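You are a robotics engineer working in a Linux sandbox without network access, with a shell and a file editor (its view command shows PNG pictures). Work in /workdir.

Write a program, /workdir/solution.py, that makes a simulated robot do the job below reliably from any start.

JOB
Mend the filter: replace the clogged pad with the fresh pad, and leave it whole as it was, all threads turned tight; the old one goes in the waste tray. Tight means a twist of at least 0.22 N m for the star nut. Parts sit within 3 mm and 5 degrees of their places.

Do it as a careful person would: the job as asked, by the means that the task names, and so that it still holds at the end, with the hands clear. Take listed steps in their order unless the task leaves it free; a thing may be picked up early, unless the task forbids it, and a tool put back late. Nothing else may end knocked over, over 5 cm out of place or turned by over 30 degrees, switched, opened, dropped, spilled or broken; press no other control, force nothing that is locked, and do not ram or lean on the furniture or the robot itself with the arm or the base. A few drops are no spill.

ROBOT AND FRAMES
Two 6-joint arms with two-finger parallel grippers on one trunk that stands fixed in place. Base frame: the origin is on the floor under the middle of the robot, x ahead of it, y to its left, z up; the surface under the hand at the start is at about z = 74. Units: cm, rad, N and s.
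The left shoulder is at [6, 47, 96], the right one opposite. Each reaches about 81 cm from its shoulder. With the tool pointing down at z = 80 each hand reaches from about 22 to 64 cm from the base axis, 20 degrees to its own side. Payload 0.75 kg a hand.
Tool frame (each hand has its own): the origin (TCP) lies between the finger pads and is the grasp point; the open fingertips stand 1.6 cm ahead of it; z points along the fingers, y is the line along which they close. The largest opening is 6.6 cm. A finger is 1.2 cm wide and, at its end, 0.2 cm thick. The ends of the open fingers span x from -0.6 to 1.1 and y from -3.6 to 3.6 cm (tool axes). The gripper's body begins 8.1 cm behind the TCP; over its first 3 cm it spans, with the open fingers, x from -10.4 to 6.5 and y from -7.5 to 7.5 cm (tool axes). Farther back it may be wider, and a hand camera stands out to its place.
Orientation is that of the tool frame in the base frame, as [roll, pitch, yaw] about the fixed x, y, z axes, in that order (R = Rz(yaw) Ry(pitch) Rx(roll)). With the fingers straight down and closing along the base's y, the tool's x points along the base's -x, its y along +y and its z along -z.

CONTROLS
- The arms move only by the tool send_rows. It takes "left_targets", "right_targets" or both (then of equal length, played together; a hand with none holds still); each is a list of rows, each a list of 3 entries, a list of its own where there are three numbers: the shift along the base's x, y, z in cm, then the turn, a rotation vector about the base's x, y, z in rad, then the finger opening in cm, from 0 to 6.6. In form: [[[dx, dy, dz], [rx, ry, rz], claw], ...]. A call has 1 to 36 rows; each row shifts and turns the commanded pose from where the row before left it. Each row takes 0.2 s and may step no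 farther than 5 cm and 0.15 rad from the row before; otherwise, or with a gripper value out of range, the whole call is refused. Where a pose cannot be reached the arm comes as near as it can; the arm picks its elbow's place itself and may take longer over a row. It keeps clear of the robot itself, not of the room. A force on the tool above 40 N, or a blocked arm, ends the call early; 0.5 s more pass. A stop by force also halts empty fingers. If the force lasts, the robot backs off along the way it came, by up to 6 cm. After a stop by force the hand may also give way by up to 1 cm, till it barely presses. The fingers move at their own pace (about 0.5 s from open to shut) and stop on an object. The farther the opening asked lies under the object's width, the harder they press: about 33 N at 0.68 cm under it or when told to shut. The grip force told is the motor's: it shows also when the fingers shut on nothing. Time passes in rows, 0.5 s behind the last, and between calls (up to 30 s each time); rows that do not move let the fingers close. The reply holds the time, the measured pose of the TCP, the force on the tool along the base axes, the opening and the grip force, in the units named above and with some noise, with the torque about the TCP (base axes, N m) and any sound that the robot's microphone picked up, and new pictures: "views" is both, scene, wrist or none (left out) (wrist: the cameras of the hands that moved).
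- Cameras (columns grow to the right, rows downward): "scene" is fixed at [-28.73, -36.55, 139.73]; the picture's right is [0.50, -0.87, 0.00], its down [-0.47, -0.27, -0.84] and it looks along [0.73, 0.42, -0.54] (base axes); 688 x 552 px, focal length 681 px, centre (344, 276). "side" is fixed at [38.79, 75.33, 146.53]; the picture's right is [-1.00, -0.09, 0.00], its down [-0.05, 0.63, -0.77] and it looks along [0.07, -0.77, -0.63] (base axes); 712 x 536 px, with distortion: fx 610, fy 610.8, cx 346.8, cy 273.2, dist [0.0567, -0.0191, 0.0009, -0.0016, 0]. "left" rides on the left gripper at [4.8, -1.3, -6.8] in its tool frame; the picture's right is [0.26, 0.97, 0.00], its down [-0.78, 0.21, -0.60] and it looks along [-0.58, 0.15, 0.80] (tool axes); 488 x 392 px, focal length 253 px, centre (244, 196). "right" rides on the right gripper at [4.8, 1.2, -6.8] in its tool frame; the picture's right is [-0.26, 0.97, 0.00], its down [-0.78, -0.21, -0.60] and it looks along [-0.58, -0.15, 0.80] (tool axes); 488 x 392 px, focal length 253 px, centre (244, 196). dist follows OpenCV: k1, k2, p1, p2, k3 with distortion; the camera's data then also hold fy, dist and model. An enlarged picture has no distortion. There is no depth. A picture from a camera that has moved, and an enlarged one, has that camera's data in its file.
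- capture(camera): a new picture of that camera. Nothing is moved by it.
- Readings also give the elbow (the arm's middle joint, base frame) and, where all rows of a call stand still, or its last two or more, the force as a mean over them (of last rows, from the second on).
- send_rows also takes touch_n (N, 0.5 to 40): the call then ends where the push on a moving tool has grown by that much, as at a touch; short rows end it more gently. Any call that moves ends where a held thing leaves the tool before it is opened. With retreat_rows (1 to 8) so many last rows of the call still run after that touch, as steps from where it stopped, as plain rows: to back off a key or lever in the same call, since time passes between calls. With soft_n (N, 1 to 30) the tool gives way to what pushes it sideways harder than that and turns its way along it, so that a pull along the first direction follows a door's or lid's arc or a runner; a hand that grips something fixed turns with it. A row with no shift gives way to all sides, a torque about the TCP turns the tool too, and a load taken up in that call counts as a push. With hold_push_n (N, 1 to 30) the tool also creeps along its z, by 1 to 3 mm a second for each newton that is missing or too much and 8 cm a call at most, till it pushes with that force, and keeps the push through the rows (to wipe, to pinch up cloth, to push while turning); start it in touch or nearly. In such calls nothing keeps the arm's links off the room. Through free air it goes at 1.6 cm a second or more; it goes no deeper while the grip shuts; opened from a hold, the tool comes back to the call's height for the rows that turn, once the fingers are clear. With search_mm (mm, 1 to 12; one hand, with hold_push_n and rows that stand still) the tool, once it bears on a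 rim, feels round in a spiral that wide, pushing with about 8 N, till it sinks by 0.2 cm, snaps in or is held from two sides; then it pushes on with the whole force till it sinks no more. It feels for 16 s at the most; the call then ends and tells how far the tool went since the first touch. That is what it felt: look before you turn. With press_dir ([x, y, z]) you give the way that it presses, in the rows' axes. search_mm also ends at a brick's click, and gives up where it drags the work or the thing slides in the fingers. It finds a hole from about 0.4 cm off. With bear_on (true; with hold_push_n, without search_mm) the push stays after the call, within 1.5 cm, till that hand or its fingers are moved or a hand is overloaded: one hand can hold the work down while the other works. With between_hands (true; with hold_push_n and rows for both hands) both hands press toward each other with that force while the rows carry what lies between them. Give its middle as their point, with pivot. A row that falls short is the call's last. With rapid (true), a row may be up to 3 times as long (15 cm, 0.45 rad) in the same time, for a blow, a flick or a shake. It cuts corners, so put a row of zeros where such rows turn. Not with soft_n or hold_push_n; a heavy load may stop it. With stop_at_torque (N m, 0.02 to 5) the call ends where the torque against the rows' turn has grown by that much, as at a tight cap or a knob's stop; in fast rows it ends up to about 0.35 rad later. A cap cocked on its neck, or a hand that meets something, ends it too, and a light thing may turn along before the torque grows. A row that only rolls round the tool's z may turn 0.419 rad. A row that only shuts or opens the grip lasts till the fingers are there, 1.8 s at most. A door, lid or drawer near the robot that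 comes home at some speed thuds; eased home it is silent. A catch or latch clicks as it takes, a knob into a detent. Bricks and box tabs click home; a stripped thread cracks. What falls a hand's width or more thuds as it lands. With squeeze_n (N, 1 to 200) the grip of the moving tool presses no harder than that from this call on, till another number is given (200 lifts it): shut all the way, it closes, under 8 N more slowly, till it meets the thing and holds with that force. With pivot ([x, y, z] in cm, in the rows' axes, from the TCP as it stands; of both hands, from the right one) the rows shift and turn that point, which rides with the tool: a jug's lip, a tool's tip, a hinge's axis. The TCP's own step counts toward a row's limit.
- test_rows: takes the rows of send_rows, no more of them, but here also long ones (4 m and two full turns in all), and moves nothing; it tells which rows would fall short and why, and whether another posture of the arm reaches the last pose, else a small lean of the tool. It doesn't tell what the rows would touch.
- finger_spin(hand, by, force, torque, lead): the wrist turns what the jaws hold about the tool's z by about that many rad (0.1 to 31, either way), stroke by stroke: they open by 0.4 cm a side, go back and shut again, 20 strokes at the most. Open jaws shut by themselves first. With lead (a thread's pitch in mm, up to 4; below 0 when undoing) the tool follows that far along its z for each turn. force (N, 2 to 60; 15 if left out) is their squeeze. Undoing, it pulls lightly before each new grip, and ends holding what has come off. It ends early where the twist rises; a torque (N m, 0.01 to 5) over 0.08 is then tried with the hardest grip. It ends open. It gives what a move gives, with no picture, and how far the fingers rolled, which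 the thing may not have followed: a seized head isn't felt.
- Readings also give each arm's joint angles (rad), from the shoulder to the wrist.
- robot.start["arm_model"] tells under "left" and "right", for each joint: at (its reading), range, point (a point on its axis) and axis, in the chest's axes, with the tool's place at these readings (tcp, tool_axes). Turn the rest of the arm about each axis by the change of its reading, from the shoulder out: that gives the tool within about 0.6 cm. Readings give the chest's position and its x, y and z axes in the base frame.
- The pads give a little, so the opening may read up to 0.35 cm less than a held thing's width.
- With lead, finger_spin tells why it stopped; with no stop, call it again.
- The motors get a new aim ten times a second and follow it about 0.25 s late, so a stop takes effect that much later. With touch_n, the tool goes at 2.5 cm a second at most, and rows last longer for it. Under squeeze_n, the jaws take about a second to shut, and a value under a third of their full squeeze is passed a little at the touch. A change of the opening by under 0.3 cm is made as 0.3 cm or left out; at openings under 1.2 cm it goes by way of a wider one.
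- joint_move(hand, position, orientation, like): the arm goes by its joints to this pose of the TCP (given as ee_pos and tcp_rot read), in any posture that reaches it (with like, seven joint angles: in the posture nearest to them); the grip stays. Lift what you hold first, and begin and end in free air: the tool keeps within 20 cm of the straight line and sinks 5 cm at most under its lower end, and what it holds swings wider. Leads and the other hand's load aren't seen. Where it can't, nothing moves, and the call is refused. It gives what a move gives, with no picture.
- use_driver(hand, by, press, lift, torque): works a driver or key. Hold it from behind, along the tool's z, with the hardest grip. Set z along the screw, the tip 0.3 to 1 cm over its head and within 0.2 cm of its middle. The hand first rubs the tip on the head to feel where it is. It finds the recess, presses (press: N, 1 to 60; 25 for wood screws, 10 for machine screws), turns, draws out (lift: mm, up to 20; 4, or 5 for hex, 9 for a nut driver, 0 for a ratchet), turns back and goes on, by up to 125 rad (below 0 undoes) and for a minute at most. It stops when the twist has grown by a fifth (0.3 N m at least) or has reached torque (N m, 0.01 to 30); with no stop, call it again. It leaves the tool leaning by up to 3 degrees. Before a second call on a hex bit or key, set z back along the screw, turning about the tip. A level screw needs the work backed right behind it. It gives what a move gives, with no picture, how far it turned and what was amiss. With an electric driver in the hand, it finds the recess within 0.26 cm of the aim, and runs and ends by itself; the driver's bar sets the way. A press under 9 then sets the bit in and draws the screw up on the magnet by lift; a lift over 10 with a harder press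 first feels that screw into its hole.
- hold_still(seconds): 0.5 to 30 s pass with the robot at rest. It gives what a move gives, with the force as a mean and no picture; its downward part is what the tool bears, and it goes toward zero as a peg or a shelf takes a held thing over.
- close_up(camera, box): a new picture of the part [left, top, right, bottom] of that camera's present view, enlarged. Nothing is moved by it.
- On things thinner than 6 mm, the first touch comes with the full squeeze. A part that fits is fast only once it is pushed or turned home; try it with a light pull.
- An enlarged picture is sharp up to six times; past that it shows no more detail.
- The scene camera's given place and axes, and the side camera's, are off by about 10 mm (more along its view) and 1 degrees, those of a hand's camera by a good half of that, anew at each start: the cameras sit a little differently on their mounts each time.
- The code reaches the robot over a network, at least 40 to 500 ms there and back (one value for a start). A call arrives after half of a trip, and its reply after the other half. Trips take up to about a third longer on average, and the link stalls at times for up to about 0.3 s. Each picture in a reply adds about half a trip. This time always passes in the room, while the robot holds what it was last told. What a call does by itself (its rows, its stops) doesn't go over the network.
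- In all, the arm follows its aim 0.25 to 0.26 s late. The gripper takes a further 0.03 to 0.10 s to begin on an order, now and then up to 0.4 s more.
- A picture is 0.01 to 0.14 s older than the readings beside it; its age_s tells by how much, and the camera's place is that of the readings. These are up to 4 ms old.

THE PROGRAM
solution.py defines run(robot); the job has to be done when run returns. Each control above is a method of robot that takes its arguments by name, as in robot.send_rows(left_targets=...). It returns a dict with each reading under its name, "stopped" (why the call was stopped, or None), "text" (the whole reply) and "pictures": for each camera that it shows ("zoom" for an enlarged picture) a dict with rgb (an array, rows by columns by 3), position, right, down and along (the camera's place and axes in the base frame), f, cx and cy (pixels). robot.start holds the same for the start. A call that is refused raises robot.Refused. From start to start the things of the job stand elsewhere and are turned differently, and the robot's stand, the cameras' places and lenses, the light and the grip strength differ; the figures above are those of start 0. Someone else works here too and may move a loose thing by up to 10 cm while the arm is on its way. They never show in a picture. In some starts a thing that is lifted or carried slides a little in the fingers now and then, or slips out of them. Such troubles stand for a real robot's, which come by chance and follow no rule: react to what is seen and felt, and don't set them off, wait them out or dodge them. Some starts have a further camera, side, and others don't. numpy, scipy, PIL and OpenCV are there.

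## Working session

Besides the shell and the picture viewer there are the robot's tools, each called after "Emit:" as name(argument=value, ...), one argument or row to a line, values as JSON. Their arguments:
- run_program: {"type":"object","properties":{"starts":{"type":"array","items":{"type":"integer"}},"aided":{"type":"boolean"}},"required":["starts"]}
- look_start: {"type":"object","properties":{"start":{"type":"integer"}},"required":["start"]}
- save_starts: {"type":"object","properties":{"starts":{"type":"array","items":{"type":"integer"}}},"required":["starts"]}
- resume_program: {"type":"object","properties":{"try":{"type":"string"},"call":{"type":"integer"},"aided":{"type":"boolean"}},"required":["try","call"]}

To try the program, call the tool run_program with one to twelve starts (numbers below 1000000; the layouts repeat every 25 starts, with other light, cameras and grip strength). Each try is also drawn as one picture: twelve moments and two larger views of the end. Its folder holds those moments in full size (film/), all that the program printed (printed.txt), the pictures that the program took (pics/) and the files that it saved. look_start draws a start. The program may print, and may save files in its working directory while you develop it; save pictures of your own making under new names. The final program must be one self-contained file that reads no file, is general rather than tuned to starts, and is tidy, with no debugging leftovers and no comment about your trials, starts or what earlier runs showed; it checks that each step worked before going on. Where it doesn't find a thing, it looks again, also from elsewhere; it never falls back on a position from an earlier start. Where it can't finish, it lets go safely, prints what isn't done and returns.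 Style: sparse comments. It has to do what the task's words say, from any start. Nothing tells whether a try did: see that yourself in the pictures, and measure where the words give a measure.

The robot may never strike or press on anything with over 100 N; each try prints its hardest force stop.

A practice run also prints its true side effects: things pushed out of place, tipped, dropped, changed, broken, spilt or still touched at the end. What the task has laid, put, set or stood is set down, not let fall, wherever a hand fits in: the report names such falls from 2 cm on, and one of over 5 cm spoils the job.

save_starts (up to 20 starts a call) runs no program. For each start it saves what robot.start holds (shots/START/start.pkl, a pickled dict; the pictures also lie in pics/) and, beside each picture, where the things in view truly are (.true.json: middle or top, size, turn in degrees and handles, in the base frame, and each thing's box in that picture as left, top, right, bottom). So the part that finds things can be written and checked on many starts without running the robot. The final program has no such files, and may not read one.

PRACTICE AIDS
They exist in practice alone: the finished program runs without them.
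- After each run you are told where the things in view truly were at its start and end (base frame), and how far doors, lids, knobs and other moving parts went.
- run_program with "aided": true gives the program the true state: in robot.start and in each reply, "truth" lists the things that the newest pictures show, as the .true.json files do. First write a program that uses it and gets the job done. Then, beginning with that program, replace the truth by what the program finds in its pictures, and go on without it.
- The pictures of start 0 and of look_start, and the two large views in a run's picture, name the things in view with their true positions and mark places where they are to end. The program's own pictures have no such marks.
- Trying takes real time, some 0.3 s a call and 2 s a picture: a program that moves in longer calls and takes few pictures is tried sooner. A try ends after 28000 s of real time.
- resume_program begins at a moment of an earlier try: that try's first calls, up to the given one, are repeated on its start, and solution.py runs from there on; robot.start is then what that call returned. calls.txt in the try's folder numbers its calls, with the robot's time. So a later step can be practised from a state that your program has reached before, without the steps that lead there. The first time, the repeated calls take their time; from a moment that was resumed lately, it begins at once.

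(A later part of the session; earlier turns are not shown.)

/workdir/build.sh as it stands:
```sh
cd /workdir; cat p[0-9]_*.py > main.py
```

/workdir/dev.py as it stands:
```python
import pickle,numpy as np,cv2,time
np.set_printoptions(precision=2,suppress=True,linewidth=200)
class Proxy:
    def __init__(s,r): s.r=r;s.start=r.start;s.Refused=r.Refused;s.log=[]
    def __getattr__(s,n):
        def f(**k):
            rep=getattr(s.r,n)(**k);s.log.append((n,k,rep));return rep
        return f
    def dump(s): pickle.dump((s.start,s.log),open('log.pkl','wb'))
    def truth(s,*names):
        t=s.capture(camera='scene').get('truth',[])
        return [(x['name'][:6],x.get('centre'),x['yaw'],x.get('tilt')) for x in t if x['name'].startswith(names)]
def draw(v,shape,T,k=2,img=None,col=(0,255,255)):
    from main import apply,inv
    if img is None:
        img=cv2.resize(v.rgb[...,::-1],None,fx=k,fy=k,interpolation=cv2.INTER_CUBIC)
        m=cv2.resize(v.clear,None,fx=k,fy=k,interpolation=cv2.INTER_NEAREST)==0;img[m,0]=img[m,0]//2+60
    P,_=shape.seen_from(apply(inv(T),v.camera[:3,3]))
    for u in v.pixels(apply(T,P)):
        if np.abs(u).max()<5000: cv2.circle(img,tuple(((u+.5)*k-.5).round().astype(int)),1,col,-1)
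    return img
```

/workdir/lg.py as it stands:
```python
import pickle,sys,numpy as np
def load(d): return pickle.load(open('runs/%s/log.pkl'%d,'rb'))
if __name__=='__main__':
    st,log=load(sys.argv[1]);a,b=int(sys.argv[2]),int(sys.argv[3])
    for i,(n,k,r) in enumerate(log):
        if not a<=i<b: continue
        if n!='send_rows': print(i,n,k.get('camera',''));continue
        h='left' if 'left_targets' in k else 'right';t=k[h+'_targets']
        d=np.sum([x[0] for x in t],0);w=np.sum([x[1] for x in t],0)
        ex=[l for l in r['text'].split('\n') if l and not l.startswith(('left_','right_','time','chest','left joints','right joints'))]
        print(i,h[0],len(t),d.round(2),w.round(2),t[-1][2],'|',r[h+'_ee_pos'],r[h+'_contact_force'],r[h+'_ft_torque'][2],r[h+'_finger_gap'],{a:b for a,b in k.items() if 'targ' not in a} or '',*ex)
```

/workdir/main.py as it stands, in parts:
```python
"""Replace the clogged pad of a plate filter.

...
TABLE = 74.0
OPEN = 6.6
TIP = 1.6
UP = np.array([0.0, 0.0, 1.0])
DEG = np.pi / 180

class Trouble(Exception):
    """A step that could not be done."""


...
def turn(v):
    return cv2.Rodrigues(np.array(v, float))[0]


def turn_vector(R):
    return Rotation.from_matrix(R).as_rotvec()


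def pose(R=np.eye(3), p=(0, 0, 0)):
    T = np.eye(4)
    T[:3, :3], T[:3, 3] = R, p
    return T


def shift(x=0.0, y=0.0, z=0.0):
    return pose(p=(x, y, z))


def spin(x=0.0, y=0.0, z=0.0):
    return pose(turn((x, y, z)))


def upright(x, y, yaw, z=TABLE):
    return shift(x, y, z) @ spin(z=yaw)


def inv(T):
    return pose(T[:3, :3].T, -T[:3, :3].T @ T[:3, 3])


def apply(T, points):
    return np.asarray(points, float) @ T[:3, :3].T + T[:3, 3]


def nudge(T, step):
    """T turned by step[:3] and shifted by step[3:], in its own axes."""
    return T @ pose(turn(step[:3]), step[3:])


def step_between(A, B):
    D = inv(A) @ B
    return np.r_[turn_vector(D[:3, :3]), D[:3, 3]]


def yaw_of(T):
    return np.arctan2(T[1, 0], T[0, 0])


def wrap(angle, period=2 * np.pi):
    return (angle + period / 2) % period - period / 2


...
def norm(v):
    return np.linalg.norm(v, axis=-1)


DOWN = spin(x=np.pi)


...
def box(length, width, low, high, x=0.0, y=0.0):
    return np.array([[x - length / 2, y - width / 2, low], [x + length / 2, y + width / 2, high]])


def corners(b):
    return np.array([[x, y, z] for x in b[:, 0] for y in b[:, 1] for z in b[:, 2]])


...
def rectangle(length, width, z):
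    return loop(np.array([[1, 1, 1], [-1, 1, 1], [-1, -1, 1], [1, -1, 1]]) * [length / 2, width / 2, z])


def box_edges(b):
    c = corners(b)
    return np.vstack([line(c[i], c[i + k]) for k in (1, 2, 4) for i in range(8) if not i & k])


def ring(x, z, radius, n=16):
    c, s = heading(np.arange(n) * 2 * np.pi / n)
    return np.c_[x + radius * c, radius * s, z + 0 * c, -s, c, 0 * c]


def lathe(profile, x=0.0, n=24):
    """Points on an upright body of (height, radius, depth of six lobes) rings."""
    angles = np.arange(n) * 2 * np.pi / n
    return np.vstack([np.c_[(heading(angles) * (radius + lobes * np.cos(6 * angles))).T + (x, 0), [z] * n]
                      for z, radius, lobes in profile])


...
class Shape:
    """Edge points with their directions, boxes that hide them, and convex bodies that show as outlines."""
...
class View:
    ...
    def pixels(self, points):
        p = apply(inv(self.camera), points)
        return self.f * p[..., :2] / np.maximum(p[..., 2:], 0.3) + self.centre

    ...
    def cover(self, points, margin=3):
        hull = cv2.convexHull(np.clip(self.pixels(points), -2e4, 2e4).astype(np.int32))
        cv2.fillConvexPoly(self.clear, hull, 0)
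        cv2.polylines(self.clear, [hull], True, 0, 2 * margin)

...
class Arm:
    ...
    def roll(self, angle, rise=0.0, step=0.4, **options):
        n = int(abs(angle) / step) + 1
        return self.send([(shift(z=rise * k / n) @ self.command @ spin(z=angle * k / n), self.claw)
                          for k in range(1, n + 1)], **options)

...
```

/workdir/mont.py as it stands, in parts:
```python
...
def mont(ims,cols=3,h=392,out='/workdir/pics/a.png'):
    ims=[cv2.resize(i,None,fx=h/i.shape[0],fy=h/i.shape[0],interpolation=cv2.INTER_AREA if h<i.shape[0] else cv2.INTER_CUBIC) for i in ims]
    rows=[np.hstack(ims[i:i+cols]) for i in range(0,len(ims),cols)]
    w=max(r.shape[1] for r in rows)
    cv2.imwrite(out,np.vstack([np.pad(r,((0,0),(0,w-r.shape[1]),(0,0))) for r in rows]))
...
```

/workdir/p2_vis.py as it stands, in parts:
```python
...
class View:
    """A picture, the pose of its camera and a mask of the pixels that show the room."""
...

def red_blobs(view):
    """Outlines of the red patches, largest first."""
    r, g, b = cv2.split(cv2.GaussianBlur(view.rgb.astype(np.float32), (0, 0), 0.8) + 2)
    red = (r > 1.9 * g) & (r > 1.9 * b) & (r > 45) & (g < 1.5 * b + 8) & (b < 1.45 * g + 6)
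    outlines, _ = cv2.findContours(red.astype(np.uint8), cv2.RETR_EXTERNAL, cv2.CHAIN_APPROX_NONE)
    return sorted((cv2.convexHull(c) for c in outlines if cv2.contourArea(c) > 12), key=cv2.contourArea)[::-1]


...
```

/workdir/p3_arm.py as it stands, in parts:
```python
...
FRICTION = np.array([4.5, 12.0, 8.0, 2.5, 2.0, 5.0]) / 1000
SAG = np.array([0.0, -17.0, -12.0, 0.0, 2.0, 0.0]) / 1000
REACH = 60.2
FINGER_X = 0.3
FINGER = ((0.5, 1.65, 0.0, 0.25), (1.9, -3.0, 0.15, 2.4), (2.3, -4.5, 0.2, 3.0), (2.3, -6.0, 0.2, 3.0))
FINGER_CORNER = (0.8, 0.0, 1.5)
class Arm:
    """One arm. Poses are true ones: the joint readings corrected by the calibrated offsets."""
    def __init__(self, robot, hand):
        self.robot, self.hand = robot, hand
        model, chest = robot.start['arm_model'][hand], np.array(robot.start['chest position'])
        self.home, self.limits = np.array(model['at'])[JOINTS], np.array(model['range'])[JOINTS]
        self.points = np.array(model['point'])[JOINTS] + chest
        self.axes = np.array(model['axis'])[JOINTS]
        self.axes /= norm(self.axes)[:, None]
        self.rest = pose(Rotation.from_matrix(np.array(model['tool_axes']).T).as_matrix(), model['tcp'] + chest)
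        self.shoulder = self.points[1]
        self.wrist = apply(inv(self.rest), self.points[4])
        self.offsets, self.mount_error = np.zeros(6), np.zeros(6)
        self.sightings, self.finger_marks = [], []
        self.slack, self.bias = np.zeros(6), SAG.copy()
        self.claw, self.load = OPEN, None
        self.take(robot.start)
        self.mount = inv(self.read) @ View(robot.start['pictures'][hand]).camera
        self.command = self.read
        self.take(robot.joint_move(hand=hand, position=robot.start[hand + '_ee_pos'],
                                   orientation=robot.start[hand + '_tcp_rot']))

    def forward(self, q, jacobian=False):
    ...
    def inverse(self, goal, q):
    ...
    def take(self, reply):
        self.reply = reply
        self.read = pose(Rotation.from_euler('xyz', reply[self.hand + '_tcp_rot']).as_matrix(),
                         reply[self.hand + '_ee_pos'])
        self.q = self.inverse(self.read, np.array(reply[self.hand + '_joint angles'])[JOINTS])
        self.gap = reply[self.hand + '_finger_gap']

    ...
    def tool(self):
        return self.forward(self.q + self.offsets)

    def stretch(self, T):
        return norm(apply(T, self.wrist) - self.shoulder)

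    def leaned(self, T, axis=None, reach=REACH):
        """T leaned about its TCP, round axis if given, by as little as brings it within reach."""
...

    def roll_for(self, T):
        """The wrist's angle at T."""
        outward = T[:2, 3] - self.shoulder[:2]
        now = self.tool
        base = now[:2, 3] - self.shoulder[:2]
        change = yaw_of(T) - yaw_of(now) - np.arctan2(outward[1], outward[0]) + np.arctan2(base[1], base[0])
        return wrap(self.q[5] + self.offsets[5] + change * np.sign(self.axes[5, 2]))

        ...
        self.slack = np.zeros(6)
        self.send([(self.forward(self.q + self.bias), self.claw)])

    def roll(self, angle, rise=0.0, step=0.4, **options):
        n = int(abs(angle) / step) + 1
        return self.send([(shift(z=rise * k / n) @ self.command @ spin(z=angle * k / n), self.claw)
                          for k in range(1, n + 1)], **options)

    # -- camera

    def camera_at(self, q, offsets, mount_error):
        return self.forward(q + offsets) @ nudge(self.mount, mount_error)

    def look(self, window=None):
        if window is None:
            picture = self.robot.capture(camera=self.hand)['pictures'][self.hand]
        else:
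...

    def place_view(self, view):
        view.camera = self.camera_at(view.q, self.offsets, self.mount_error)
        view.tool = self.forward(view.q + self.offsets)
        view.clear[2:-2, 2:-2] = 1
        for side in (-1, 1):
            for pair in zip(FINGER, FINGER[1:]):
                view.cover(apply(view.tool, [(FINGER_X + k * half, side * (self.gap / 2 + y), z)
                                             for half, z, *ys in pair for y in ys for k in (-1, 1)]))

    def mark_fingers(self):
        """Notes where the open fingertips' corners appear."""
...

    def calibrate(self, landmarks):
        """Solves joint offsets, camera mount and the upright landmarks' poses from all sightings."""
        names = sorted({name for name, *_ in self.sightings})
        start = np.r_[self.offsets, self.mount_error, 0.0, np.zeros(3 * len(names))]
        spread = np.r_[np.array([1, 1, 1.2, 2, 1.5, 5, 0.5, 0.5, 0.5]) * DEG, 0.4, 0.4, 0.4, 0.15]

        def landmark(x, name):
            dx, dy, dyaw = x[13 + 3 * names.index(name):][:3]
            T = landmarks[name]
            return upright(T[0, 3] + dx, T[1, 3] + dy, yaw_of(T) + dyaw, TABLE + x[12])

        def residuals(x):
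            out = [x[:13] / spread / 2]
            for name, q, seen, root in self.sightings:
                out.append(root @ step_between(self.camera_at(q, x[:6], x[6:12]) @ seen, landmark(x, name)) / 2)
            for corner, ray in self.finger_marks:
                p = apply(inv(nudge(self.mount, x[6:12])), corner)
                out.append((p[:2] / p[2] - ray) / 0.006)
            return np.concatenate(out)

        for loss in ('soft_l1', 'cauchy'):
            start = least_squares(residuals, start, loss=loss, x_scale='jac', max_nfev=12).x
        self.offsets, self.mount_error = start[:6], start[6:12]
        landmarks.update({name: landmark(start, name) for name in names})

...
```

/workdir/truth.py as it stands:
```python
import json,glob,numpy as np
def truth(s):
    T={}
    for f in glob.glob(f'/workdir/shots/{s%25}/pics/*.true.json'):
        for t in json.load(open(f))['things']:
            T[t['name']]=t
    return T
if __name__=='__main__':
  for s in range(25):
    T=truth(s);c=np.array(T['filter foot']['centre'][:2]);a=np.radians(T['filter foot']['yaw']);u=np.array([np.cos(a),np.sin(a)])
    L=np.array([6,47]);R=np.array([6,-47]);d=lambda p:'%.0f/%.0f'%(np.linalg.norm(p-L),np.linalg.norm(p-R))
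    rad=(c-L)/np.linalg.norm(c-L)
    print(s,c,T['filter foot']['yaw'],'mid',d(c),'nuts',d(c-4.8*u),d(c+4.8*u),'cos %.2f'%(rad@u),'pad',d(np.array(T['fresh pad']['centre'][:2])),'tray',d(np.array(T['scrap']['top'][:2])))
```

View /workdir/pics/a.png

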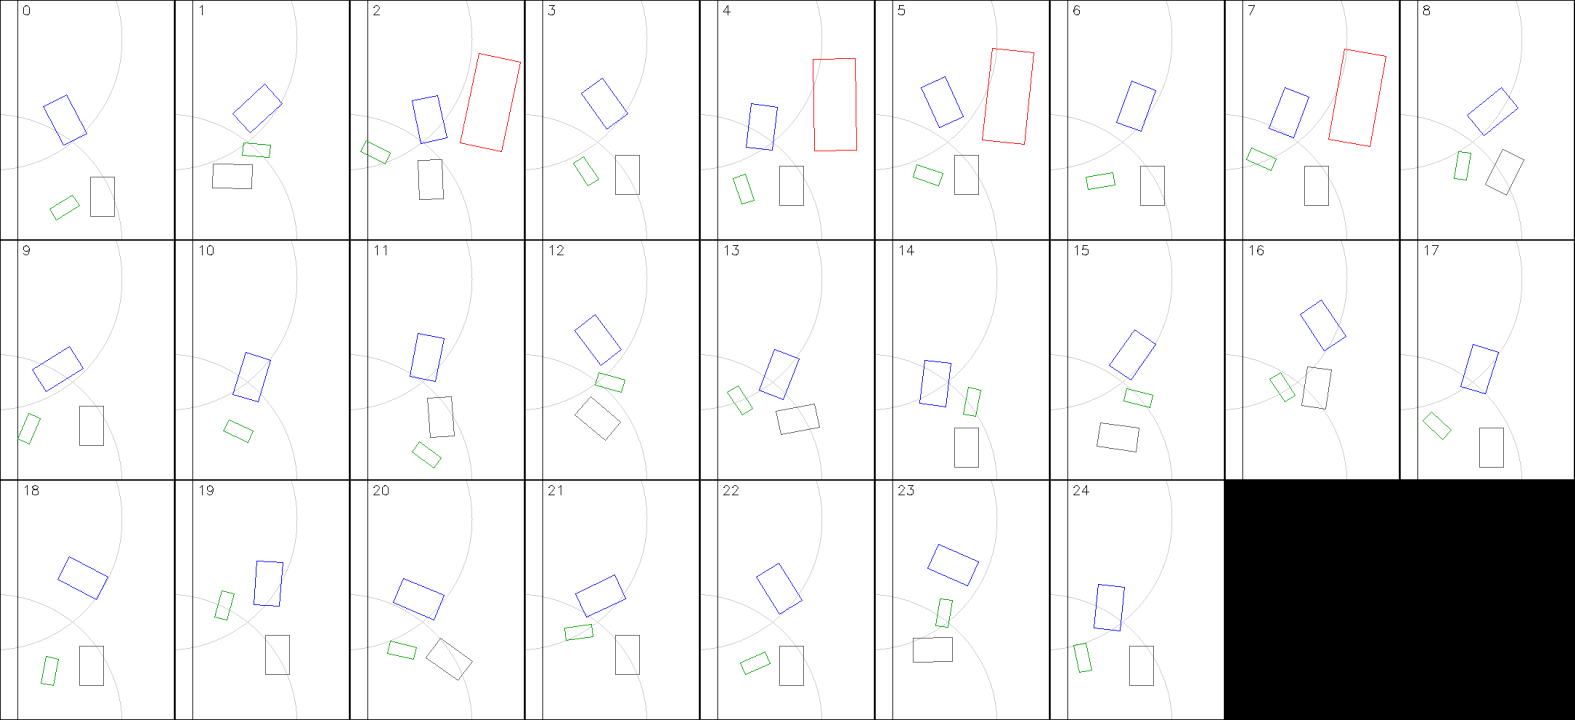

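```bash
cd /workdir && python3 - <<'E'
s=open('p2_vis.py').read()
a=s.index('def red_blobs')
s=s[:a]+'''def rectangles(view, length, width, z, centre, span, count=25):
    """Level rectangles of this size at height z that the picture's edges suggest, best first."""
    cell = max(0.25, span / 300)
    n, along, across = int(span / cell), round(length / cell / 2), round(width / cell / 2)
    lens = np.array([[view.f, 0, view.centre[0]], [0, view.f, view.centre[1]], [0, 0, 1]])
    peaks = []
    for yaw in np.arange(0, 180, 4) * DEG:
        origin = upright(*centre, yaw, z) @ shift(-span / 2, -span / 2)
        H = lens @ (inv(view.camera) @ origin)[:3, [0, 1, 3]] * [cell, cell, 1]
        flat, clear = (cv2.warpPerspective(image, H, (n, n), flags=cv2.WARP_INVERSE_MAP | cv2.INTER_LINEAR)
                       for image in (view.log, view.clear))
        clear = cv2.erode(clear, np.ones((3, 3)))
        gx, gy = (cv2.transform(cv2.Sobel(flat, -1, k, 1 - k) ** 2, np.ones((1, 3))) for k in (1, 0))
        lean = (gy - gx) / (gx + gy + 0.05) * clear
        long, short = (cv2.dilate(cv2.blur(sign * lean + 0.25 * (clear == 0), size), np.ones((2, 2)))
                       for sign, size in ((1, (2 * along - 1, 1)), (-1, (1, 2 * across - 1))))
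        sides = np.array([np.roll(long, k * across, 0) for k in (-1, 1)]
                         + [np.roll(short, k * along, 1) for k in (-1, 1)])
        score = (sides[:2].mean(0) + sides.mean(0) + sides.min(0)) / 3
        for row, column in np.argwhere((score == cv2.dilate(score, np.ones((9, 9)))) & (score > 0.3)):
            if along < min(row, column) and max(row, column) < n - along:
                peaks.append((score[row, column], origin @ shift((column - 0.5) * cell, (row - 0.5) * cell)))
    kept = []
    for score, T in sorted(peaks, key=lambda peak: -peak[0])[:1500]:
        if all(norm(T[:2, 3] - K[:2, 3]) > 1.2 or abs(wrap(yaw_of(T) - yaw_of(K), np.pi)) > 0.25 for _, K in kept):
            kept.append((score, T))
            if len(kept) == count:
                break
    return kept


'''+s[a:]
open('p2_vis.py','w').write(s)
E
sh build.sh; cat > t1.py <<'E'
from main import *
import pickle,time
from truth import truth
from multiprocessing import Pool
def one(s):
    cv2.setNumThreads(1)
    st=pickle.load(open(f'shots/{s}/start.pkl','rb'));t=truth(s);out=[]
    for n,(l,w,h) in (('filter foot',(20,12,1)),('fresh pad',(12.4,5.8,.9)),('waste tray',(17.7,10.7,2.8))):
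        if n not in t: out.append(' '*14);continue
        v=View(st['pictures']['scene']);t0=time.time()
        R=rectangles(v,l,w,74+h,(42,0),100)
        k=[i for i,(sc,T) in enumerate(R) if norm(T[:2,3]-t[n]['centre'][:2])<4.5 and abs(wrap(yaw_of(T)-t[n]['yaw']*DEG,np.pi))<.15]
        out.append('%2d %.2f (%.2f)'%(k[0],R[k[0]][0],R[0 if k[0] else 1][0]) if k else ' - '+' '*11)
    return '%2d '%s+' | '.join(out)+' %.1fs'%(time.time()-t0)
if __name__=='__main__':
    for r in Pool(4).map(one,range(25)):print(r)
E
nproc; python3 t1.py
```

```text
2
 0  0 0.85 (0.65) |  0 0.96 (0.79) |  0 0.77 (0.73) 0.8s
 1  0 0.73 (0.60) |  4 0.61 (0.80) | 17 0.38 (0.64) 0.7s
 2  1 0.56 (0.58) |  1 0.57 (0.58) |  0 0.71 (0.52) 0.6s
 3  2 0.64 (0.74) |  0 0.96 (0.74) |  0 0.89 (0.69) 0.7s
 4  0 0.61 (0.53) |  0 0.94 (0.61) |  0 0.59 (0.54) 0.8s
 5  0 0.82 (0.62) |  0 0.97 (0.73) | 18 0.35 (0.70) 0.5s
 6  2 0.56 (0.83) |  0 0.90 (0.80) |  0 0.85 (0.55) 0.7s
 7  2 0.58 (0.79) |  0 0.83 (0.67) |  0 0.82 (0.65) 0.7s
 8  0 0.68 (0.54) |  0 0.89 (0.60) |  2 0.51 (0.68) 0.6s
 9  2 0.52 (0.64) |  0 0.87 (0.65) |  0 0.82 (0.61) 0.6s
10  1 0.53 (0.83) |  0 0.95 (0.66) |                0.7s
11  2 0.49 (0.80) |  0 0.94 (0.64) |  0 0.89 (0.62) 0.7s
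12  4 0.44 (0.81) |  0 0.95 (0.55) |  0 0.87 (0.63) 0.6s
13  3 0.48 (0.76) |  0 0.96 (0.75) |  0 0.79 (0.70) 0.8s
14  7 0.45 (0.78) |  0 0.95 (0.74) |  0 0.89 (0.67) 0.7s
15  1 0.77 (0.80) |  0 0.94 (0.74) |  0 0.88 (0.84) 0.7s
16  0 0.53 (0.50) |  0 0.93 (0.78) |  0 0.56 (0.54) 0.7s
17  0 0.69 (0.51) |  3 0.56 (0.68) |  0 0.54 (0.53) 0.6s
18  0 0.83 (0.76) |  0 0.95 (0.74) |  0 0.89 (0.66) 0.7s
19  5 0.48 (0.82) |  0 0.95 (0.78) |  0 0.78 (0.66) 0.7s
20  1 0.69 (0.70) |  0 0.93 (0.82) |  0 0.87 (0.69) 0.7s
21  2 0.65 (0.68) |  -             |  0 0.79 (0.63) 0.4s
22  0 0.74 (0.70) |  0 0.95 (0.65) |  0 0.87 (0.70) 0.6s
23  0 0.71 (0.70) |  2 0.89 (0.94) |  0 0.84 (0.74) 0.5s
24  2 0.50 (0.81) |  0 0.92 (0.74) |  0 0.91 (0.73) 0.3s
```

```bash
cd /workdir && python3 - <<'E'
s=open('p1_geo.py').read()
s=s.replace('''class Trouble(Exception):
    """A step that could not be done."""
''','''class Mishap(Exception):
    """A move that went wrong and can be tried again."""


class Trouble(Exception):
    """A step that could not be done."""
''')
s=s.replace('''def wrap(angle''','''def tilt_of(T):
    return np.arccos(np.clip(T[2, 2], -1, 1))


def levelled(T, height=0.0):
    """T set upright about the point at this height on its axis."""
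    x, y, z = apply(T, (0, 0, height))
    return upright(x, y, yaw_of(T), z - height)


def wrap(angle''')
s=s.replace('''DOWN = spin(x=np.pi)
''','''def apart(A, B):
    return norm(A[:2, 3] - B[:2, 3])


DOWN = spin(x=np.pi)
REVERSED = spin(z=np.pi)
''')
open('p1_geo.py','w').write(s)
s=open('p3_arm.py').read()
a=s.index('    def roll_for');b=s.index('    # -- camera')
s=s[:a]+'''    def bearing(self, T):
        """The direction from T back to the shoulder."""
        x, y = self.shoulder[:2] - T[:2, 3]
        return np.arctan2(y, x)

    def twist(self, T):
        """About the wrist's angle at T, clockwise from above."""
        return wrap(self.bearing(T) - yaw_of(T))

    def over(self, point, twist=0.0):
        T = pose(p=point)
        return T @ spin(z=self.bearing(T) - twist) @ DOWN

    # -- motion

    def send(self, rows, **options):
        """Plays (command pose, claw) rows; returns whether they all ran."""
        self.goal = None
        for first in range(0, len(rows), 36):
            targets = []
            for T, claw in rows[first:first + 36]:
                rotation = turn_vector(T[:3, :3] @ self.command[:3, :3].T)
                targets.append([(T[:3, 3] - self.command[:3, 3]).tolist(), rotation.tolist(), float(claw)])
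                self.command, self.claw = T, claw
            self.take(self.robot.send_rows(**{self.hand + '_targets': targets}, **options))
            halted = self.reply['stopped'] or 'out of reach' in self.reply['text']
            if halted:
                self.command, self.slack = self.read, np.zeros(6)
            if self.load and self.gap < self.load.size[1] - 1.2:
                raise Mishap(f'the {self.load.name} slipped out of the fingers')
            if halted:
                return False
        return True

    def rows_to(self, goals, speed, claw):
        """Rows along straight lines through goals, with each joint's friction added in its direction of travel."""
        rows, q, T, last = [], self.q + self.offsets, self.tool, self.command
        for goal in goals:
            rows += rows[-1:] * 2
            change = goal[:3, 3] - T[:3, 3]
            tilt = np.cross(T[:3, 2], goal[:3, 2])
            tilt *= np.arcsin(min(norm(tilt), 1)) / max(norm(tilt), 1e-9)
            roll = turn_vector((turn(tilt) @ T[:3, :3]).T @ goal[:3, :3])[2]
            wanted = self.twist(goal) - self.twist(T) + self.bearing(T) - self.bearing(goal)
            wanted = self.twist(goal) - self.twist(T) + wrap(self.bearing(T) - self.bearing(goal))
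            roll = wanted + wrap(roll - wanted)
            n = int(max(norm(change) / speed, (abs(roll) + norm(tilt)) / 0.12)) + 1
            for t in np.arange(1, n + 1) / n:
                between = pose(turn(tilt * t) @ T[:3, :3] @ turn(UP * roll * t), T[:3, 3] + change * t)
                before, q = q, self.inverse(self.leaned(between, reach=REACH + 0.25), q)
                self.slack = np.clip(self.slack + (q - before) / 0.001, -1, 1)
                aim = self.forward(q - self.offsets + self.bias + FRICTION * self.slack)
                jump = step_between(last, aim)
                parts = int(max(norm(jump[:3]) / 0.145, norm(jump[3:]) / 4.8)) + 1
                rows += [(nudge(last, jump * k / parts), claw) for k in range(1, parts + 1)]
                last = aim
            T = goal
        return rows

    def move(self, *goals, speed=3.0, claw=None):
        if not self.send(self.rows_to(goals, speed, self.claw if claw is None else claw)):
            raise Mishap(f'the {self.hand} arm was stopped')
        self.goal = goals[-1]

    def travel(self, goal, claw=None):
        """Goes to goal, over everything on the table unless it is straight above or below."""
        step = step_between(self.tool, goal)
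        if apart(self.tool, goal) < 0.6 and norm(step[:3]) < 0.1:
            return self.move(goal, speed=2.0, claw=claw)
        raised = [shift(z=CRUISE - T[2, 3]) @ T for T in (self.tool, goal)]
        self.move(*[R for R, T in zip(raised, (self.tool, goal)) if T[2, 3] < CRUISE], goal, claw=claw)

    def rise(self, height, speed=2.0):
        self.move(shift(z=height) @ self.tool, speed=speed)

    def miss(self, goal):
        return goal[:3, 3] - self.tool[:3, 3], norm(step_between(self.tool, goal)[:3])

    def settle(self, goal, sideways=0.1, height=0.15, tries=6):
        """Corrects a pose in free air until the readings agree with it."""
        for left in range(tries, -1, -1):
            error, angle = self.miss(goal)
            there = norm(error[:2]) < sideways and abs(error[2]) < height and angle < 8 * DEG * sideways
            if there or not left:
                return there
            if self.goal is not None:
                lag = self.inverse(self.goal, self.q + self.offsets) - self.q - self.offsets
                self.bias = np.clip(self.bias + 0.6 * np.clip(lag, -0.02, 0.02), SAG - 0.04, SAG + 0.04)
            self.move(goal)

    def fingers(self, claw):
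        self.send([(self.command, claw)] * 2)

    def relax(self):
        """Takes the strain off a hand that something holds in place."""
        self.slack = np.zeros(6)
        self.send([(self.forward(self.q + self.bias), self.claw)])

    def roll(self, angle, rise=0.0, step=0.4, **options):
        n = int(abs(angle) / step) + 1
        return self.send([(shift(z=rise * k / n) @ self.command @ spin(z=angle * k / n), self.claw)
                          for k in range(1, n + 1)], **options)

'''+s[b:]
s=s.replace("            wanted = self.twist(goal) - self.twist(T) + self.bearing(T) - self.bearing(goal)\n","")
s=s.replace("self.claw, self.load = OPEN, None","self.claw, self.load, self.held, self.goal = OPEN, None, None, None")
s=s.replace("REACH = 60.2\n","REACH = 60.2\nCRUISE = TABLE + 16.0\n")
s=s.replace('''    def place_view(self, view):''','''    def look_closely(self, point, width):
        x, y = View(self.picture, self.camera_at(self.q, self.offsets, self.mount_error)).pixels(point)
        rows, columns = self.picture['rgb'].shape[:2]
        height = width * rows // columns
        x, y = int(np.clip(x - width / 2, 0, columns - width)), int(np.clip(y - height / 2, 0, rows - height))
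        return self.look([x, y, x + width, y + height])

    def place_view(self, view):''')
s=s.replace('''        self.mount = inv(self.read) @ View(robot.start['pictures'][hand]).camera
''','''        self.picture = robot.start['pictures'][hand]
        self.mount = inv(self.read) @ View(self.picture).camera
''')
a=s.index('    def calibrate(self')
s=s[:a]+'''    def calibrate(self, landmark):
        """Solves joint offsets, camera mount and the pose of the upright landmark from its sightings."""
        x = np.r_[self.offsets, self.mount_error, 0.0, landmark[:2, 3], yaw_of(landmark)]
        spread = np.r_[np.array([1, 1, 1.2, 2, 1.5, 5, 0.5, 0.5, 0.5]) * DEG, 0.4, 0.4, 0.4, 0.15]

        def residuals(x):
            out = [x[:13] / spread / 2]
            for q, seen, root in self.sightings:
                there = self.camera_at(q, x[:6], x[6:12]) @ seen
                out.append(root @ step_between(there, upright(*x[13:], TABLE + x[12])) / 2)
            for corner, ray in self.finger_marks:
                p = apply(inv(nudge(self.mount, x[6:12])), corner)
                out.append((p[:2] / p[2] - ray) / 0.006)
            return np.concatenate(out)

        for loss in ('soft_l1', 'cauchy'):
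            x = least_squares(residuals, x, loss=loss, x_scale='jac', max_nfev=12).x
        self.offsets, self.mount_error = x[:6], x[6:12]
        self.residuals = residuals(x)
        return upright(*x[13:], TABLE + x[12])

    def note(self, view, found):
        floor = np.diag(np.array([0.15 * DEG] * 3 + [0.04] * 3) ** 2)
        covariance = np.linalg.inv(found.information + np.eye(6) * 1e-2) + floor
        root = np.linalg.cholesky(np.linalg.inv(covariance)).T
        self.sightings.append((view.q, inv(view.camera) @ found.pose, root))

'''
open('p3_arm.py','w').write(s)
E
cat > p4_parts.py <<'E'

# ---------------------------------------------------------------- parts

LENGTH = 12.4
STUDS, STUD_TOP = (-4.8, 4.8), 11.5
NUT_SEAT, THREAD, PITCH = 9.5, 0.8, 0.125
PEDESTAL = box(11.6, 4.4, 1.0, 3.5)
KNOB = ((0.8, 1.58, 0), (0.97, 1.72, 0.07), (2.02, 1.72, 0.07), (2.2, 1.58, 0))
BARB = ((2.0, 0.42, 0), (3.45, 0.42, 0), (3.6, 0.35, 0))
STAND = box(30, 200, 0, TABLE + 9.6, x=3.5)


@dataclass(eq=False)
class Part:
    name: str
    size: tuple
    tint: tuple
    shape: Shape
    seat: np.ndarray = None
    pose: np.ndarray = None

    @property
    def solid(self):
        return box(*self.size[:2], 0, self.size[2])

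    @property
    def round(self):
        return self.size[0] == self.size[1]

    def turns(self):
        """The turns that leave it looking the same."""
        count = 6 if self.round else 2
        return [spin(z=2 * np.pi * k / count) for k in range(count)]

    def grips(self):
        """(awkwardness, tool pose in the part's frame) of each way to hold it."""
        if self.round:
            return [(0, R @ shift(z=2.5) @ DOWN) for R in self.turns()]
        tips = shift(-FINGER_X, 0, -TIP)
        return [(0.3 * offset + 2 * abs(lean), R @ shift(offset, 0, 0.2 * self.size[2] + 0.5 * abs(lean))
                 @ spin(y=lean) @ DOWN @ tips)
                for R in self.turns() for offset in (1.8, 3.6) for lean in (0, 0.15, 0.3, 0.45, -0.15)]


def plate(name, width, thickness, height, tint, window=None, barb=False):
    solid = box(LENGTH, width, 0, thickness)
    shape = Shape([box_edges(solid)] + [ring(x, thickness, 0.6, 12) for x in STUDS], [solid])
    if window:
        shape.edges.append(rectangle(*window, thickness))
    if barb:
        shape.bodies.append(lathe(BARB, n=12))
    return Part(name, (LENGTH, width, thickness), tint, shape, shift(z=height))


def star_nut(x):
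    shape = Shape([ring(0, 2.2, 0.44, 20)], bodies=[lathe(KNOB, n=36)])
    return Part('star nut', (3.6, 3.6, 2.2), (0, 0, 0), shape, shift(x, 0, NUT_SEAT))


def waste_tray():
    walls = [box(18, 0.3, 0, 2.8, y=y) for y in (-5.35, 5.35)] + [box(0.3, 11, 0, 2.8, x=x) for x in (-8.85, 8.85)]
    edges = [rectangle(18, 11, 2.8), rectangle(17.4, 10.4, 2.8), rectangle(18, 11, 0)]
    return Part('waste tray', (18, 11, 2.8), (0, 0, 0), Shape(edges, walls))


def stud_shape(low, solids):
    return Shape([ring(x, STUD_TOP, 0.32, 12) for x in STUDS], solids,
                 [lathe(((low, 0.4, 0), (STUD_TOP - 0.08, 0.4, 0)), x, 12) for x in STUDS])


def filter_shape(stack):
    """The foot with these parts on it."""
    solids = [box(20, 12, 0, 1.0), PEDESTAL] + [apply(part.seat, part.solid) for part in stack if not part.round]
    shape = stud_shape(solids[-1][1, 2], solids)
    shape.edges += [box_edges(solid) for solid in solids]
    for nut in (part for part in stack if part.round):
        shape.edges.append(ring(nut.seat[0, 3], NUT_SEAT + 2.2, 0.44))
        solids.append(apply(nut.seat, box(3.2, 3.2, 0.5, 2.19)))
    return shape


def distance_to(points, T, solid):
    local = apply(inv(T), points)
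    return norm(local - np.clip(local, *solid)).min()

E
cat > p5_job.py <<'E'

# ---------------------------------------------------------------- the job

HAND = np.array([(x, y, -8.1) for x in np.linspace(-10.4, 6.5, 7) for y in np.linspace(-7.5, 7.5, 6)]
                + [(x, y, -5.9) for x in (4, 5.7) for y in (-2, 0, 2)]
                + [(FINGER_X + k * (0.5 + 0.3 * t), side * (3.55 + 0.47 * t), TIP - t)
                   for t in (0, 1.5, 3, 4.5, 6) for k in (-1, 1) for side in (-1, 1)])
EASY_REACH = 58.5
SWING = 2.7
NUT_CLAW = 5.2


class Job:
    def __init__(self, robot):
        self.robot = robot
        self.arms = [Arm(robot, 'left'), Arm(robot, 'right')]
        self.clogged = plate('clogged pad', 5.8, 0.9, 3.5, (0, 0, 0))
        self.fresh = plate('fresh pad', 5.8, 0.9, 3.5, (0, 0, 0))
        self.plates = [plate('collector plate', 5.0, 1.4, 4.4, (0, 0, 0)),
                       plate('feed plate', 5.8, 1.4, 5.8, (0, 0, 0)),
                       plate('coarse pad', 5.0, 0.9, 7.2, (0, 0, 0)),
                       plate('head plate', 5.8, 1.4, 8.1, (0, 0, 0), barb=True)]
        self.nuts = [star_nut(x) for x in STUDS]
        self.stack = [self.clogged, *self.plates, *self.nuts]
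        self.foot = Part('filter', (20, 12, 1.0), (0, 0, 0), filter_shape(self.stack))
        self.tray = waste_tray()
        self.things = [self.foot, self.tray, self.fresh, *self.stack]

    # -- seeing

    def fit(self, view, shape, guess, spread, trials=120, tag=''):
        return fit(view, shape, guess, spread, trials)

    def sight(self, view, part, spread):
        """Refines a resting part's pose from a picture."""
        found = self.fit(view, part.shape, part.pose, spread, tag=part.name)
        if found.quality < 0.25:
            raise Mishap(f'the {part.name} is not where it was')
        part.pose = levelled(found.pose, STUD_TOP if part is self.foot else part.size[2])

    def sight_load(self, arm, view):
        spread = (2, 2, 10, 0.3, 0.1, 0.3) if arm.load.round else (2, 4, 1.5, 0.3, 0.1, 0.2)
        found = self.fit(view, arm.load.shape, view.tool @ arm.held, spread, tag='held')
        if found.quality < 0.25:
            raise Mishap(f'the {arm.load.name} does not sit in the fingers as it should')
        arm.held = inv(view.tool) @ found.pose
        view.cover(apply(found.pose, corners(arm.load.solid)))

    def look_at(self, arm, part, twist=0.0, height=12.0):
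        top = STUD_TOP if part is self.foot else part.size[2]
        goal = arm.over(apply(part.pose, (0, 0, top + height)), twist) @ shift(x=0.3 * height)
        arm.travel(arm.leaned(goal, reach=EASY_REACH), claw=OPEN)
        return arm.look()

    def calibrate(self, arm, part):
        for twist, height in ((0, 16), (1.5, 16), (-1.5, 16), (-0.6, 9), (0.7, 9), (2.7, 10)):
            view = self.look_at(arm, part, twist, height)
            first = not arm.sightings
            if first:
                arm.mark_fingers()
            found = self.fit(view, part.shape, part.pose, (2, 2, 5, 1, 1, 0.7) if first else (1, 1, 1, 0.6, 0.6, 0.4),
                             300, tag='cal')
            arm.note(view, found)
            part.pose = arm.calibrate(part.pose)

    def restack(self, stack):
        self.stack = stack
        self.foot.shape = filter_shape(stack)

    # -- planning

    def obstacles(self, ignore):
        found = [(np.eye(4), STAND), (self.foot.pose, box(LENGTH + 1, 5.8, 0, 12.0))]
        if ignore in self.stack or ignore is self.foot:
            found.pop()
        loose = [thing for thing in self.things if thing not in self.stack and thing.pose is not None]
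        return found + [(thing.pose, thing.solid) for thing in loose if thing is not ignore]

    def strain(self, arm, tool, obstacles):
        """How unwelcome a tool pose is for its reach, wrist angle and room."""
        points = apply(tool, HAND)
        room = min(distance_to(points, T, solid) for T, solid in obstacles)
        return (2 * max(arm.stretch(tool) - EASY_REACH, 0) ** 2 + 4 * max(2.0 - room, 0) ** 2
                + 0.2 * abs(arm.twist(tool)) + 100 * (abs(arm.twist(tool)) > SWING))

    def best_grip(self, arm, part, places, into=None):
        """(strain, grip, place) of the easiest way for this arm to take the part to one of the places."""
        here = self.obstacles(part)
        there = [o for o in self.obstacles(into) if o[0] is not part.pose] if into else here
        options = []
        for awkward, grip in part.grips():
            first = awkward + self.strain(arm, part.pose @ grip, here)
            options += [(first + self.strain(arm, place @ grip, there), grip, place) for place in places]
        return min(options, key=lambda option: option[0])

    def free_spots(self, part, arms):
        """Places on the bare table that all these arms reach, the handiest first."""
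        obstacles = self.obstacles(part if part not in self.stack else None)
        length, width, _ = part.size
        outline = np.vstack([rectangle(length, width + 2, 0)[::2, :3], (0, 0, 0)])
        spots = []
        for x in np.arange(26, 53, 2.0):
            for y in np.arange(-56, 57, 2.0):
                if any(arm.stretch(upright(x, y, 0, TABLE + 2) @ DOWN) > EASY_REACH + 10 for arm in arms):
                    continue
                for angle in (0,) if part.round or len(arms) == 1 else (0, 0.5, -0.5, 1.0, -1.0, 1.57):
                    T = upright(x, y, arms[0].bearing(shift(x, y)) + angle)
                    room = min(distance_to(apply(T, outline), P, solid) for P, solid in obstacles)
                    if room > 1.5:
                        far = sum(max(arm.stretch(T @ shift(z=2) @ DOWN) - 55, 0) for arm in arms)
                        spots.append((0.1 * apart(T, self.foot.pose) + 0.3 * far + max(4 - room, 0), T))
        rated = []
        for cost, T in sorted(spots, key=lambda spot: spot[0])[:80]:
            for arm in arms:
                cost += min(awkward + self.strain(arm, T @ grip, obstacles) for awkward, grip in part.grips())
            rated.append((cost, T))
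        if not rated:
            raise Trouble(f'there is no room for the {part.name}')
        return [T for _, T in sorted(rated, key=lambda spot: spot[0])]

    # -- handling

    def use(self, arm):
        """Sends the other arm out of the way."""
        for other in self.arms:
            rest = other.over((28, 0.9 * other.shoulder[1], CRUISE + 8))
            if other is not arm and apart(other.tool, rest) > 3:
                other.travel(rest)

    def locate(self, arm, part):
        self.use(arm)
        if part in self.stack:
            self.sight(self.look_at(arm, self.foot, height=8), self.foot, (0.5, 0.5, 2, 0.4, 0.4, 0.2))
            part.pose = self.foot.pose @ part.seat
        else:
            self.sight(self.look_at(arm, part), part, (1, 1, 4, 0.7, 0.7, 0.3))

    def pick(self, arm, part, grip):
        hover = shift(z=part.size[2] + 0.4)
        arm.travel(hover @ part.pose @ grip, claw=NUT_CLAW if part.round else OPEN)
        self.sight(arm.look(), part, (0.5, 0.5, 10 if part.round else 1.5, 0.25, 0.25, 0.15))
        goal = part.pose @ grip
        arm.settle(hover @ goal, 0.15, 0.3)
        arm.move(goal, speed=0.8)
        if arm.miss(goal)[0][2] < -0.5 or not arm.settle(goal, 0.3, 0.13, 3):
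            raise Mishap(f'the fingers did not get round the {part.name}')
        self.grasp(arm, part)

    def grasp(self, arm, part):
        arm.fingers(0)
        if not -0.45 < arm.gap - part.size[1] < 0.2:
            raise Mishap(f'the fingers did not close on the {part.name}')
        arm.load, arm.held = part, inv(arm.tool) @ part.pose
        arm.relax()

    def lift(self, arm):
        part = arm.load
        if part in self.stack:
            arm.rise(self.foot.pose[2, 3] + STUD_TOP + 1.2 - part.pose[2, 3], 1.0)
            self.restack([other for other in self.stack if other is not part])
        else:
            under = STAND[1, 0] + 2.5 - apply(part.pose, corners(part.solid))[:, 0].min()
            if under > 0:
                arm.move(shift(z=0.6) @ arm.tool, shift(under, 0, 0.6) @ arm.tool, speed=1.0)
            arm.rise(2.0, 1.0)
        self.sight_load(arm, arm.look())

    def release(self, arm):
        part, arm.load = arm.load, None
        part.pose = levelled(arm.tool @ arm.held)
        arm.relax()
        arm.fingers(NUT_CLAW if part.round else OPEN)

    def put(self, arm, place):
        goal = arm.leaned(place @ inv(arm.held))
        low = apply(goal @ arm.held, corners(arm.load.solid))[:, 2].min()
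        goal = shift(z=place[2, 3] - low) @ goal
        arm.travel(shift(z=3.5) @ goal)
        arm.settle(shift(z=3.5) @ goal, 0.25, 0.3)
        arm.move(shift(z=-0.3) @ goal, speed=0.8)
        if arm.miss(goal)[0][2] < -0.6:
            raise Mishap(f'something lies in the way of the {arm.load.name}')
        self.release(arm)
        arm.rise(4.0)

    def thread(self, arm, depth):
        """Slides the load down over its stud or studs, to depth above its seat."""
        part = arm.load

        def goal(height):
            T = self.foot.pose @ shift(part.seat[0, 3], 0, height)
            if part.round:
                T = upright(*T[:2, 3], yaw_of(arm.tool @ arm.held), T[2, 3])
            return T @ inv(arm.held)

        if part.round:
            top = arm.over(apply(self.foot.pose, (part.seat[0, 3], 0, STUD_TOP + 5)), 0)
            arm.travel(arm.leaned(top @ shift(x=3)))
        else:
            arm.travel(arm.leaned(goal(STUD_TOP + 3) @ shift(6, 8 if arm.hand == 'left' else -8, 0)))
        view = arm.look()
        self.sight_load(arm, view)
        self.sight(view, self.foot, (0.5, 0.5, 2, 0.4, 0.4, 0.2))
        arm.travel(goal(STUD_TOP + 0.4))
        for _ in range(5):
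            arm.settle(goal(STUD_TOP + 0.4), 0.07, 0.2, 8)
            arm.look()
            arm.move(goal(STUD_TOP - 0.7), speed=0.4)
            if arm.miss(goal(STUD_TOP))[0][2] > 0.3:
                break
            arm.move(goal(STUD_TOP + 0.4))
        else:
            raise Mishap(f'the {part.name} does not go on')
        arm.move(goal(part.seat[2, 3] + depth - 0.3), speed=0.8)
        if arm.miss(goal(part.seat[2, 3] + depth))[0][2] < -0.5:
            raise Mishap(f'the {part.name} sticks on its way down')
        self.release(arm)
        self.restack(self.stack + [part])

    def take_nut(self, arm, nut, twist):
        """Closes the fingers on a nut on its stud, with the wrist at this angle."""
        def grip():
            return arm.over(apply(nut.pose, (0, 0, 2.5)), twist)

        arm.roll(twist - arm.twist(arm.tool))
        self.sight(arm.look(), nut, (0.5, 0.5, 10, 0.2, 0.2, 0.15))
        arm.settle(grip(), 0.14, 0.3)
        self.grasp(arm, nut)

    def unscrew(self, arm, nut):
        self.locate(arm, nut)
        goal = arm.over(apply(nut.pose, (0, 0, 2.5)), SWING)
        arm.travel(shift(z=2.5) @ goal, claw=NUT_CLAW)
        self.sight(arm.look(), nut, (0.5, 0.5, 20, 0.2, 0.2, 0.15))
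        goal = arm.over(apply(nut.pose, (0, 0, 2.5)), SWING)
        arm.settle(shift(z=2.5) @ goal, 0.2, 0.3)
        arm.move(goal, speed=1.0)
        lead = PITCH * SWING / np.pi
        for stroke in range(1, 20):
            self.take_nut(arm, nut, SWING)
            arm.roll(-2 * SWING, lead)
            nut.pose = levelled(arm.tool @ arm.held)
            if stroke * lead >= THREAD:
                before = arm.tool
                arm.rise(0.6)
                if arm.tool[2, 3] > before[2, 3] + 0.3:
                    return self.lift(arm)
            self.release(arm)
        raise Trouble('a star nut does not come off')

    def screw_down(self, arm, nut):
        lead = PITCH * SWING / np.pi
        for stroke in range(1, 20):
            self.take_nut(arm, nut, -SWING)
            through = arm.roll(2 * SWING, -lead - 0.2, 0.1, stop_at_torque=0.15)
            print('stroke', stroke, nut.pose[:3, 3] - self.foot.pose[:3, 3], arm.reply['stopped'], arm.reply[arm.hand + '_ft_torque'])
            if not through:
                for _ in range(8):
                    arm.roll(0.03, 0, 0.1)
                    print('  ', round(arm.twist(arm.tool), 3), arm.reply[arm.hand + '_ft_torque'], self.robot.truth('star', 'filter f'))
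                    if abs(arm.reply[arm.hand + '_ft_torque'][2]) > 0.55:
                        break
            self.release(arm)
            if not through:
                return arm.rise(4.0)
        raise Trouble('a star nut does not get tight')

    def carry(self, arm, part, places, into=None):
        self.locate(arm, part)
        _, grip, place = self.best_grip(arm, part, places, into)
        self.pick(arm, part, grip)
        self.lift(arm)
        return place

    def set_aside(self, arm, part, arms):
        spot = self.free_spots(part, arms)[0]
        self.put(arm, self.carry(arm, part, [spot @ R for R in part.turns()]))

    def work(self):
        main, helper = self.arms
        self.survey()
        self.use(main)
        self.calibrate(main, self.foot)
        for nut in self.nuts:
            self.unscrew(main, nut)
            self.put(main, self.free_spots(nut, [main])[0])
        for part in self.plates[::-1]:
            self.set_aside(main, part, [main])
        self.set_aside(main, self.clogged, self.arms)
        self.use(helper)
        self.calibrate(helper, self.fresh)
        self.locate(helper, self.tray)
        bed = self.tray.pose @ shift(z=0.4)
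        self.put(helper, self.carry(helper, self.clogged, [bed, bed @ REVERSED], self.tray))
        self.set_aside(helper, self.fresh, self.arms)
        for part in [self.fresh] + self.plates:
            self.carry(main, part, [self.foot.pose @ part.seat], self.foot)
            self.thread(main, 0)
            main.rise(self.foot.pose[2, 3] + STUD_TOP + 3 - main.tool[2, 3])
        for nut in self.nuts:
            self.carry(main, nut, [self.foot.pose @ nut.seat @ R for R in nut.turns()], self.foot)
            self.thread(main, THREAD)
            self.screw_down(main, nut)
        self.use(None)
E
cat > devjob.py <<'E'
from main import *
from dev import *
import traceback
class Dev(Job):
    n=0
    def fit(s,view,shape,guess,spread,trials=120,tag=''):
        f=Job.fit(s,view,shape,guess,spread,trials)
        d=step_between(guess,f.pose);s.n+=1
        print('  fit#%d c%d %s q%.2f n%d'%(s.n,len(s.robot.log),tag,f.quality,f.seen),(d[:3]/DEG).round(1),d[3:].round(2))
        s.robot.fits.append((tag,len(s.robot.log)-1,view.camera,view.tool,view.clear.astype(bool),shape,guess,f.pose,f.quality))
        return f
class Seeded(Dev):
    def survey(s):
        from truth import truth
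        t={x['name']:x for x in s.robot.start['truth']}
        for p,n in((s.foot,'filter foot'),(s.fresh,'fresh pad'),(s.tray,'waste tray')):
            p.pose=upright(*t[n]['centre'][:2],t[n]['yaw']*DEG)
def traced(cls):
    for n in ('locate','pick','lift','put','thread','unscrew','screw_down','calibrate','slide','find'):
        if not hasattr(cls,n):continue
        def w(s,*a,_f=getattr(cls,n),_n=n,**k):
            print(_n,'c%d'%len(s.robot.log),*[getattr(x,'name',getattr(x,'hand',x[:3,3].round(1) if isinstance(x,np.ndarray) and x.ndim==2 else '')) for x in a])
            return _f(s,*a,**k)
        setattr(cls,n,w)
traced(Dev)
def go(robot,cls,fn='work'):
    robot=Proxy(robot);robot.fits=[]
    try: getattr(cls(robot),fn)()
    except Exception: print(traceback.format_exc()[-600:])
    finally:
        robot.dump();pickle.dump(robot.fits,open('fits.pkl','wb'))
E
cat > solution.py <<'E'
import sys; sys.path.insert(0,'/workdir')
from devjob import *
def run(robot): go(robot,Seeded)
E
cat > ov.py <<'E'
"""ov.py RUN cols h fit#... : overlays"""
import sys,pickle
from devjob import *
from mont import mont
from lg import load
def view_of(log,f):
    pics=log[f[1]][2]['pictures'];v=View(list(pics.values())[0],f[2]);v.tool=f[3];v.clear=f[4].astype(np.uint8);return v
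if __name__=='__main__':
    d=sys.argv[1];st,log=load(d);fits=pickle.load(open(f'runs/{d}/fits.pkl','rb'));ims=[]
    for a in sys.argv[4:]:
        if a[0]=='c':
            im=list(log[int(a[1:])][2]['pictures'].values())[0]['rgb'][...,::-1].copy();im=cv2.resize(im,None,fx=2,fy=2,interpolation=cv2.INTER_CUBIC);t=a
        else:
            f=fits[int(a)-1];im=draw(view_of(log,f),f[5],f[7]);t='%s %s %.2f'%(a,f[0],f[8])
        cv2.putText(im,t,(5,30),0,1,(255,0,255),2);ims.append(im)
    mont(ims,int(sys.argv[2]),int(sys.argv[3]))
E
sed -i 's/cv2.circle(img,tuple(((u+.5)\*k-.5).round().astype(int)),1,col,-1)/cv2.circle(img,tuple(((u+.5)*k-.5).round().astype(int)),2,col,-1)/' dev.py
sh build.sh; python3 -c "import devjob"
```

```text
(no output)
```

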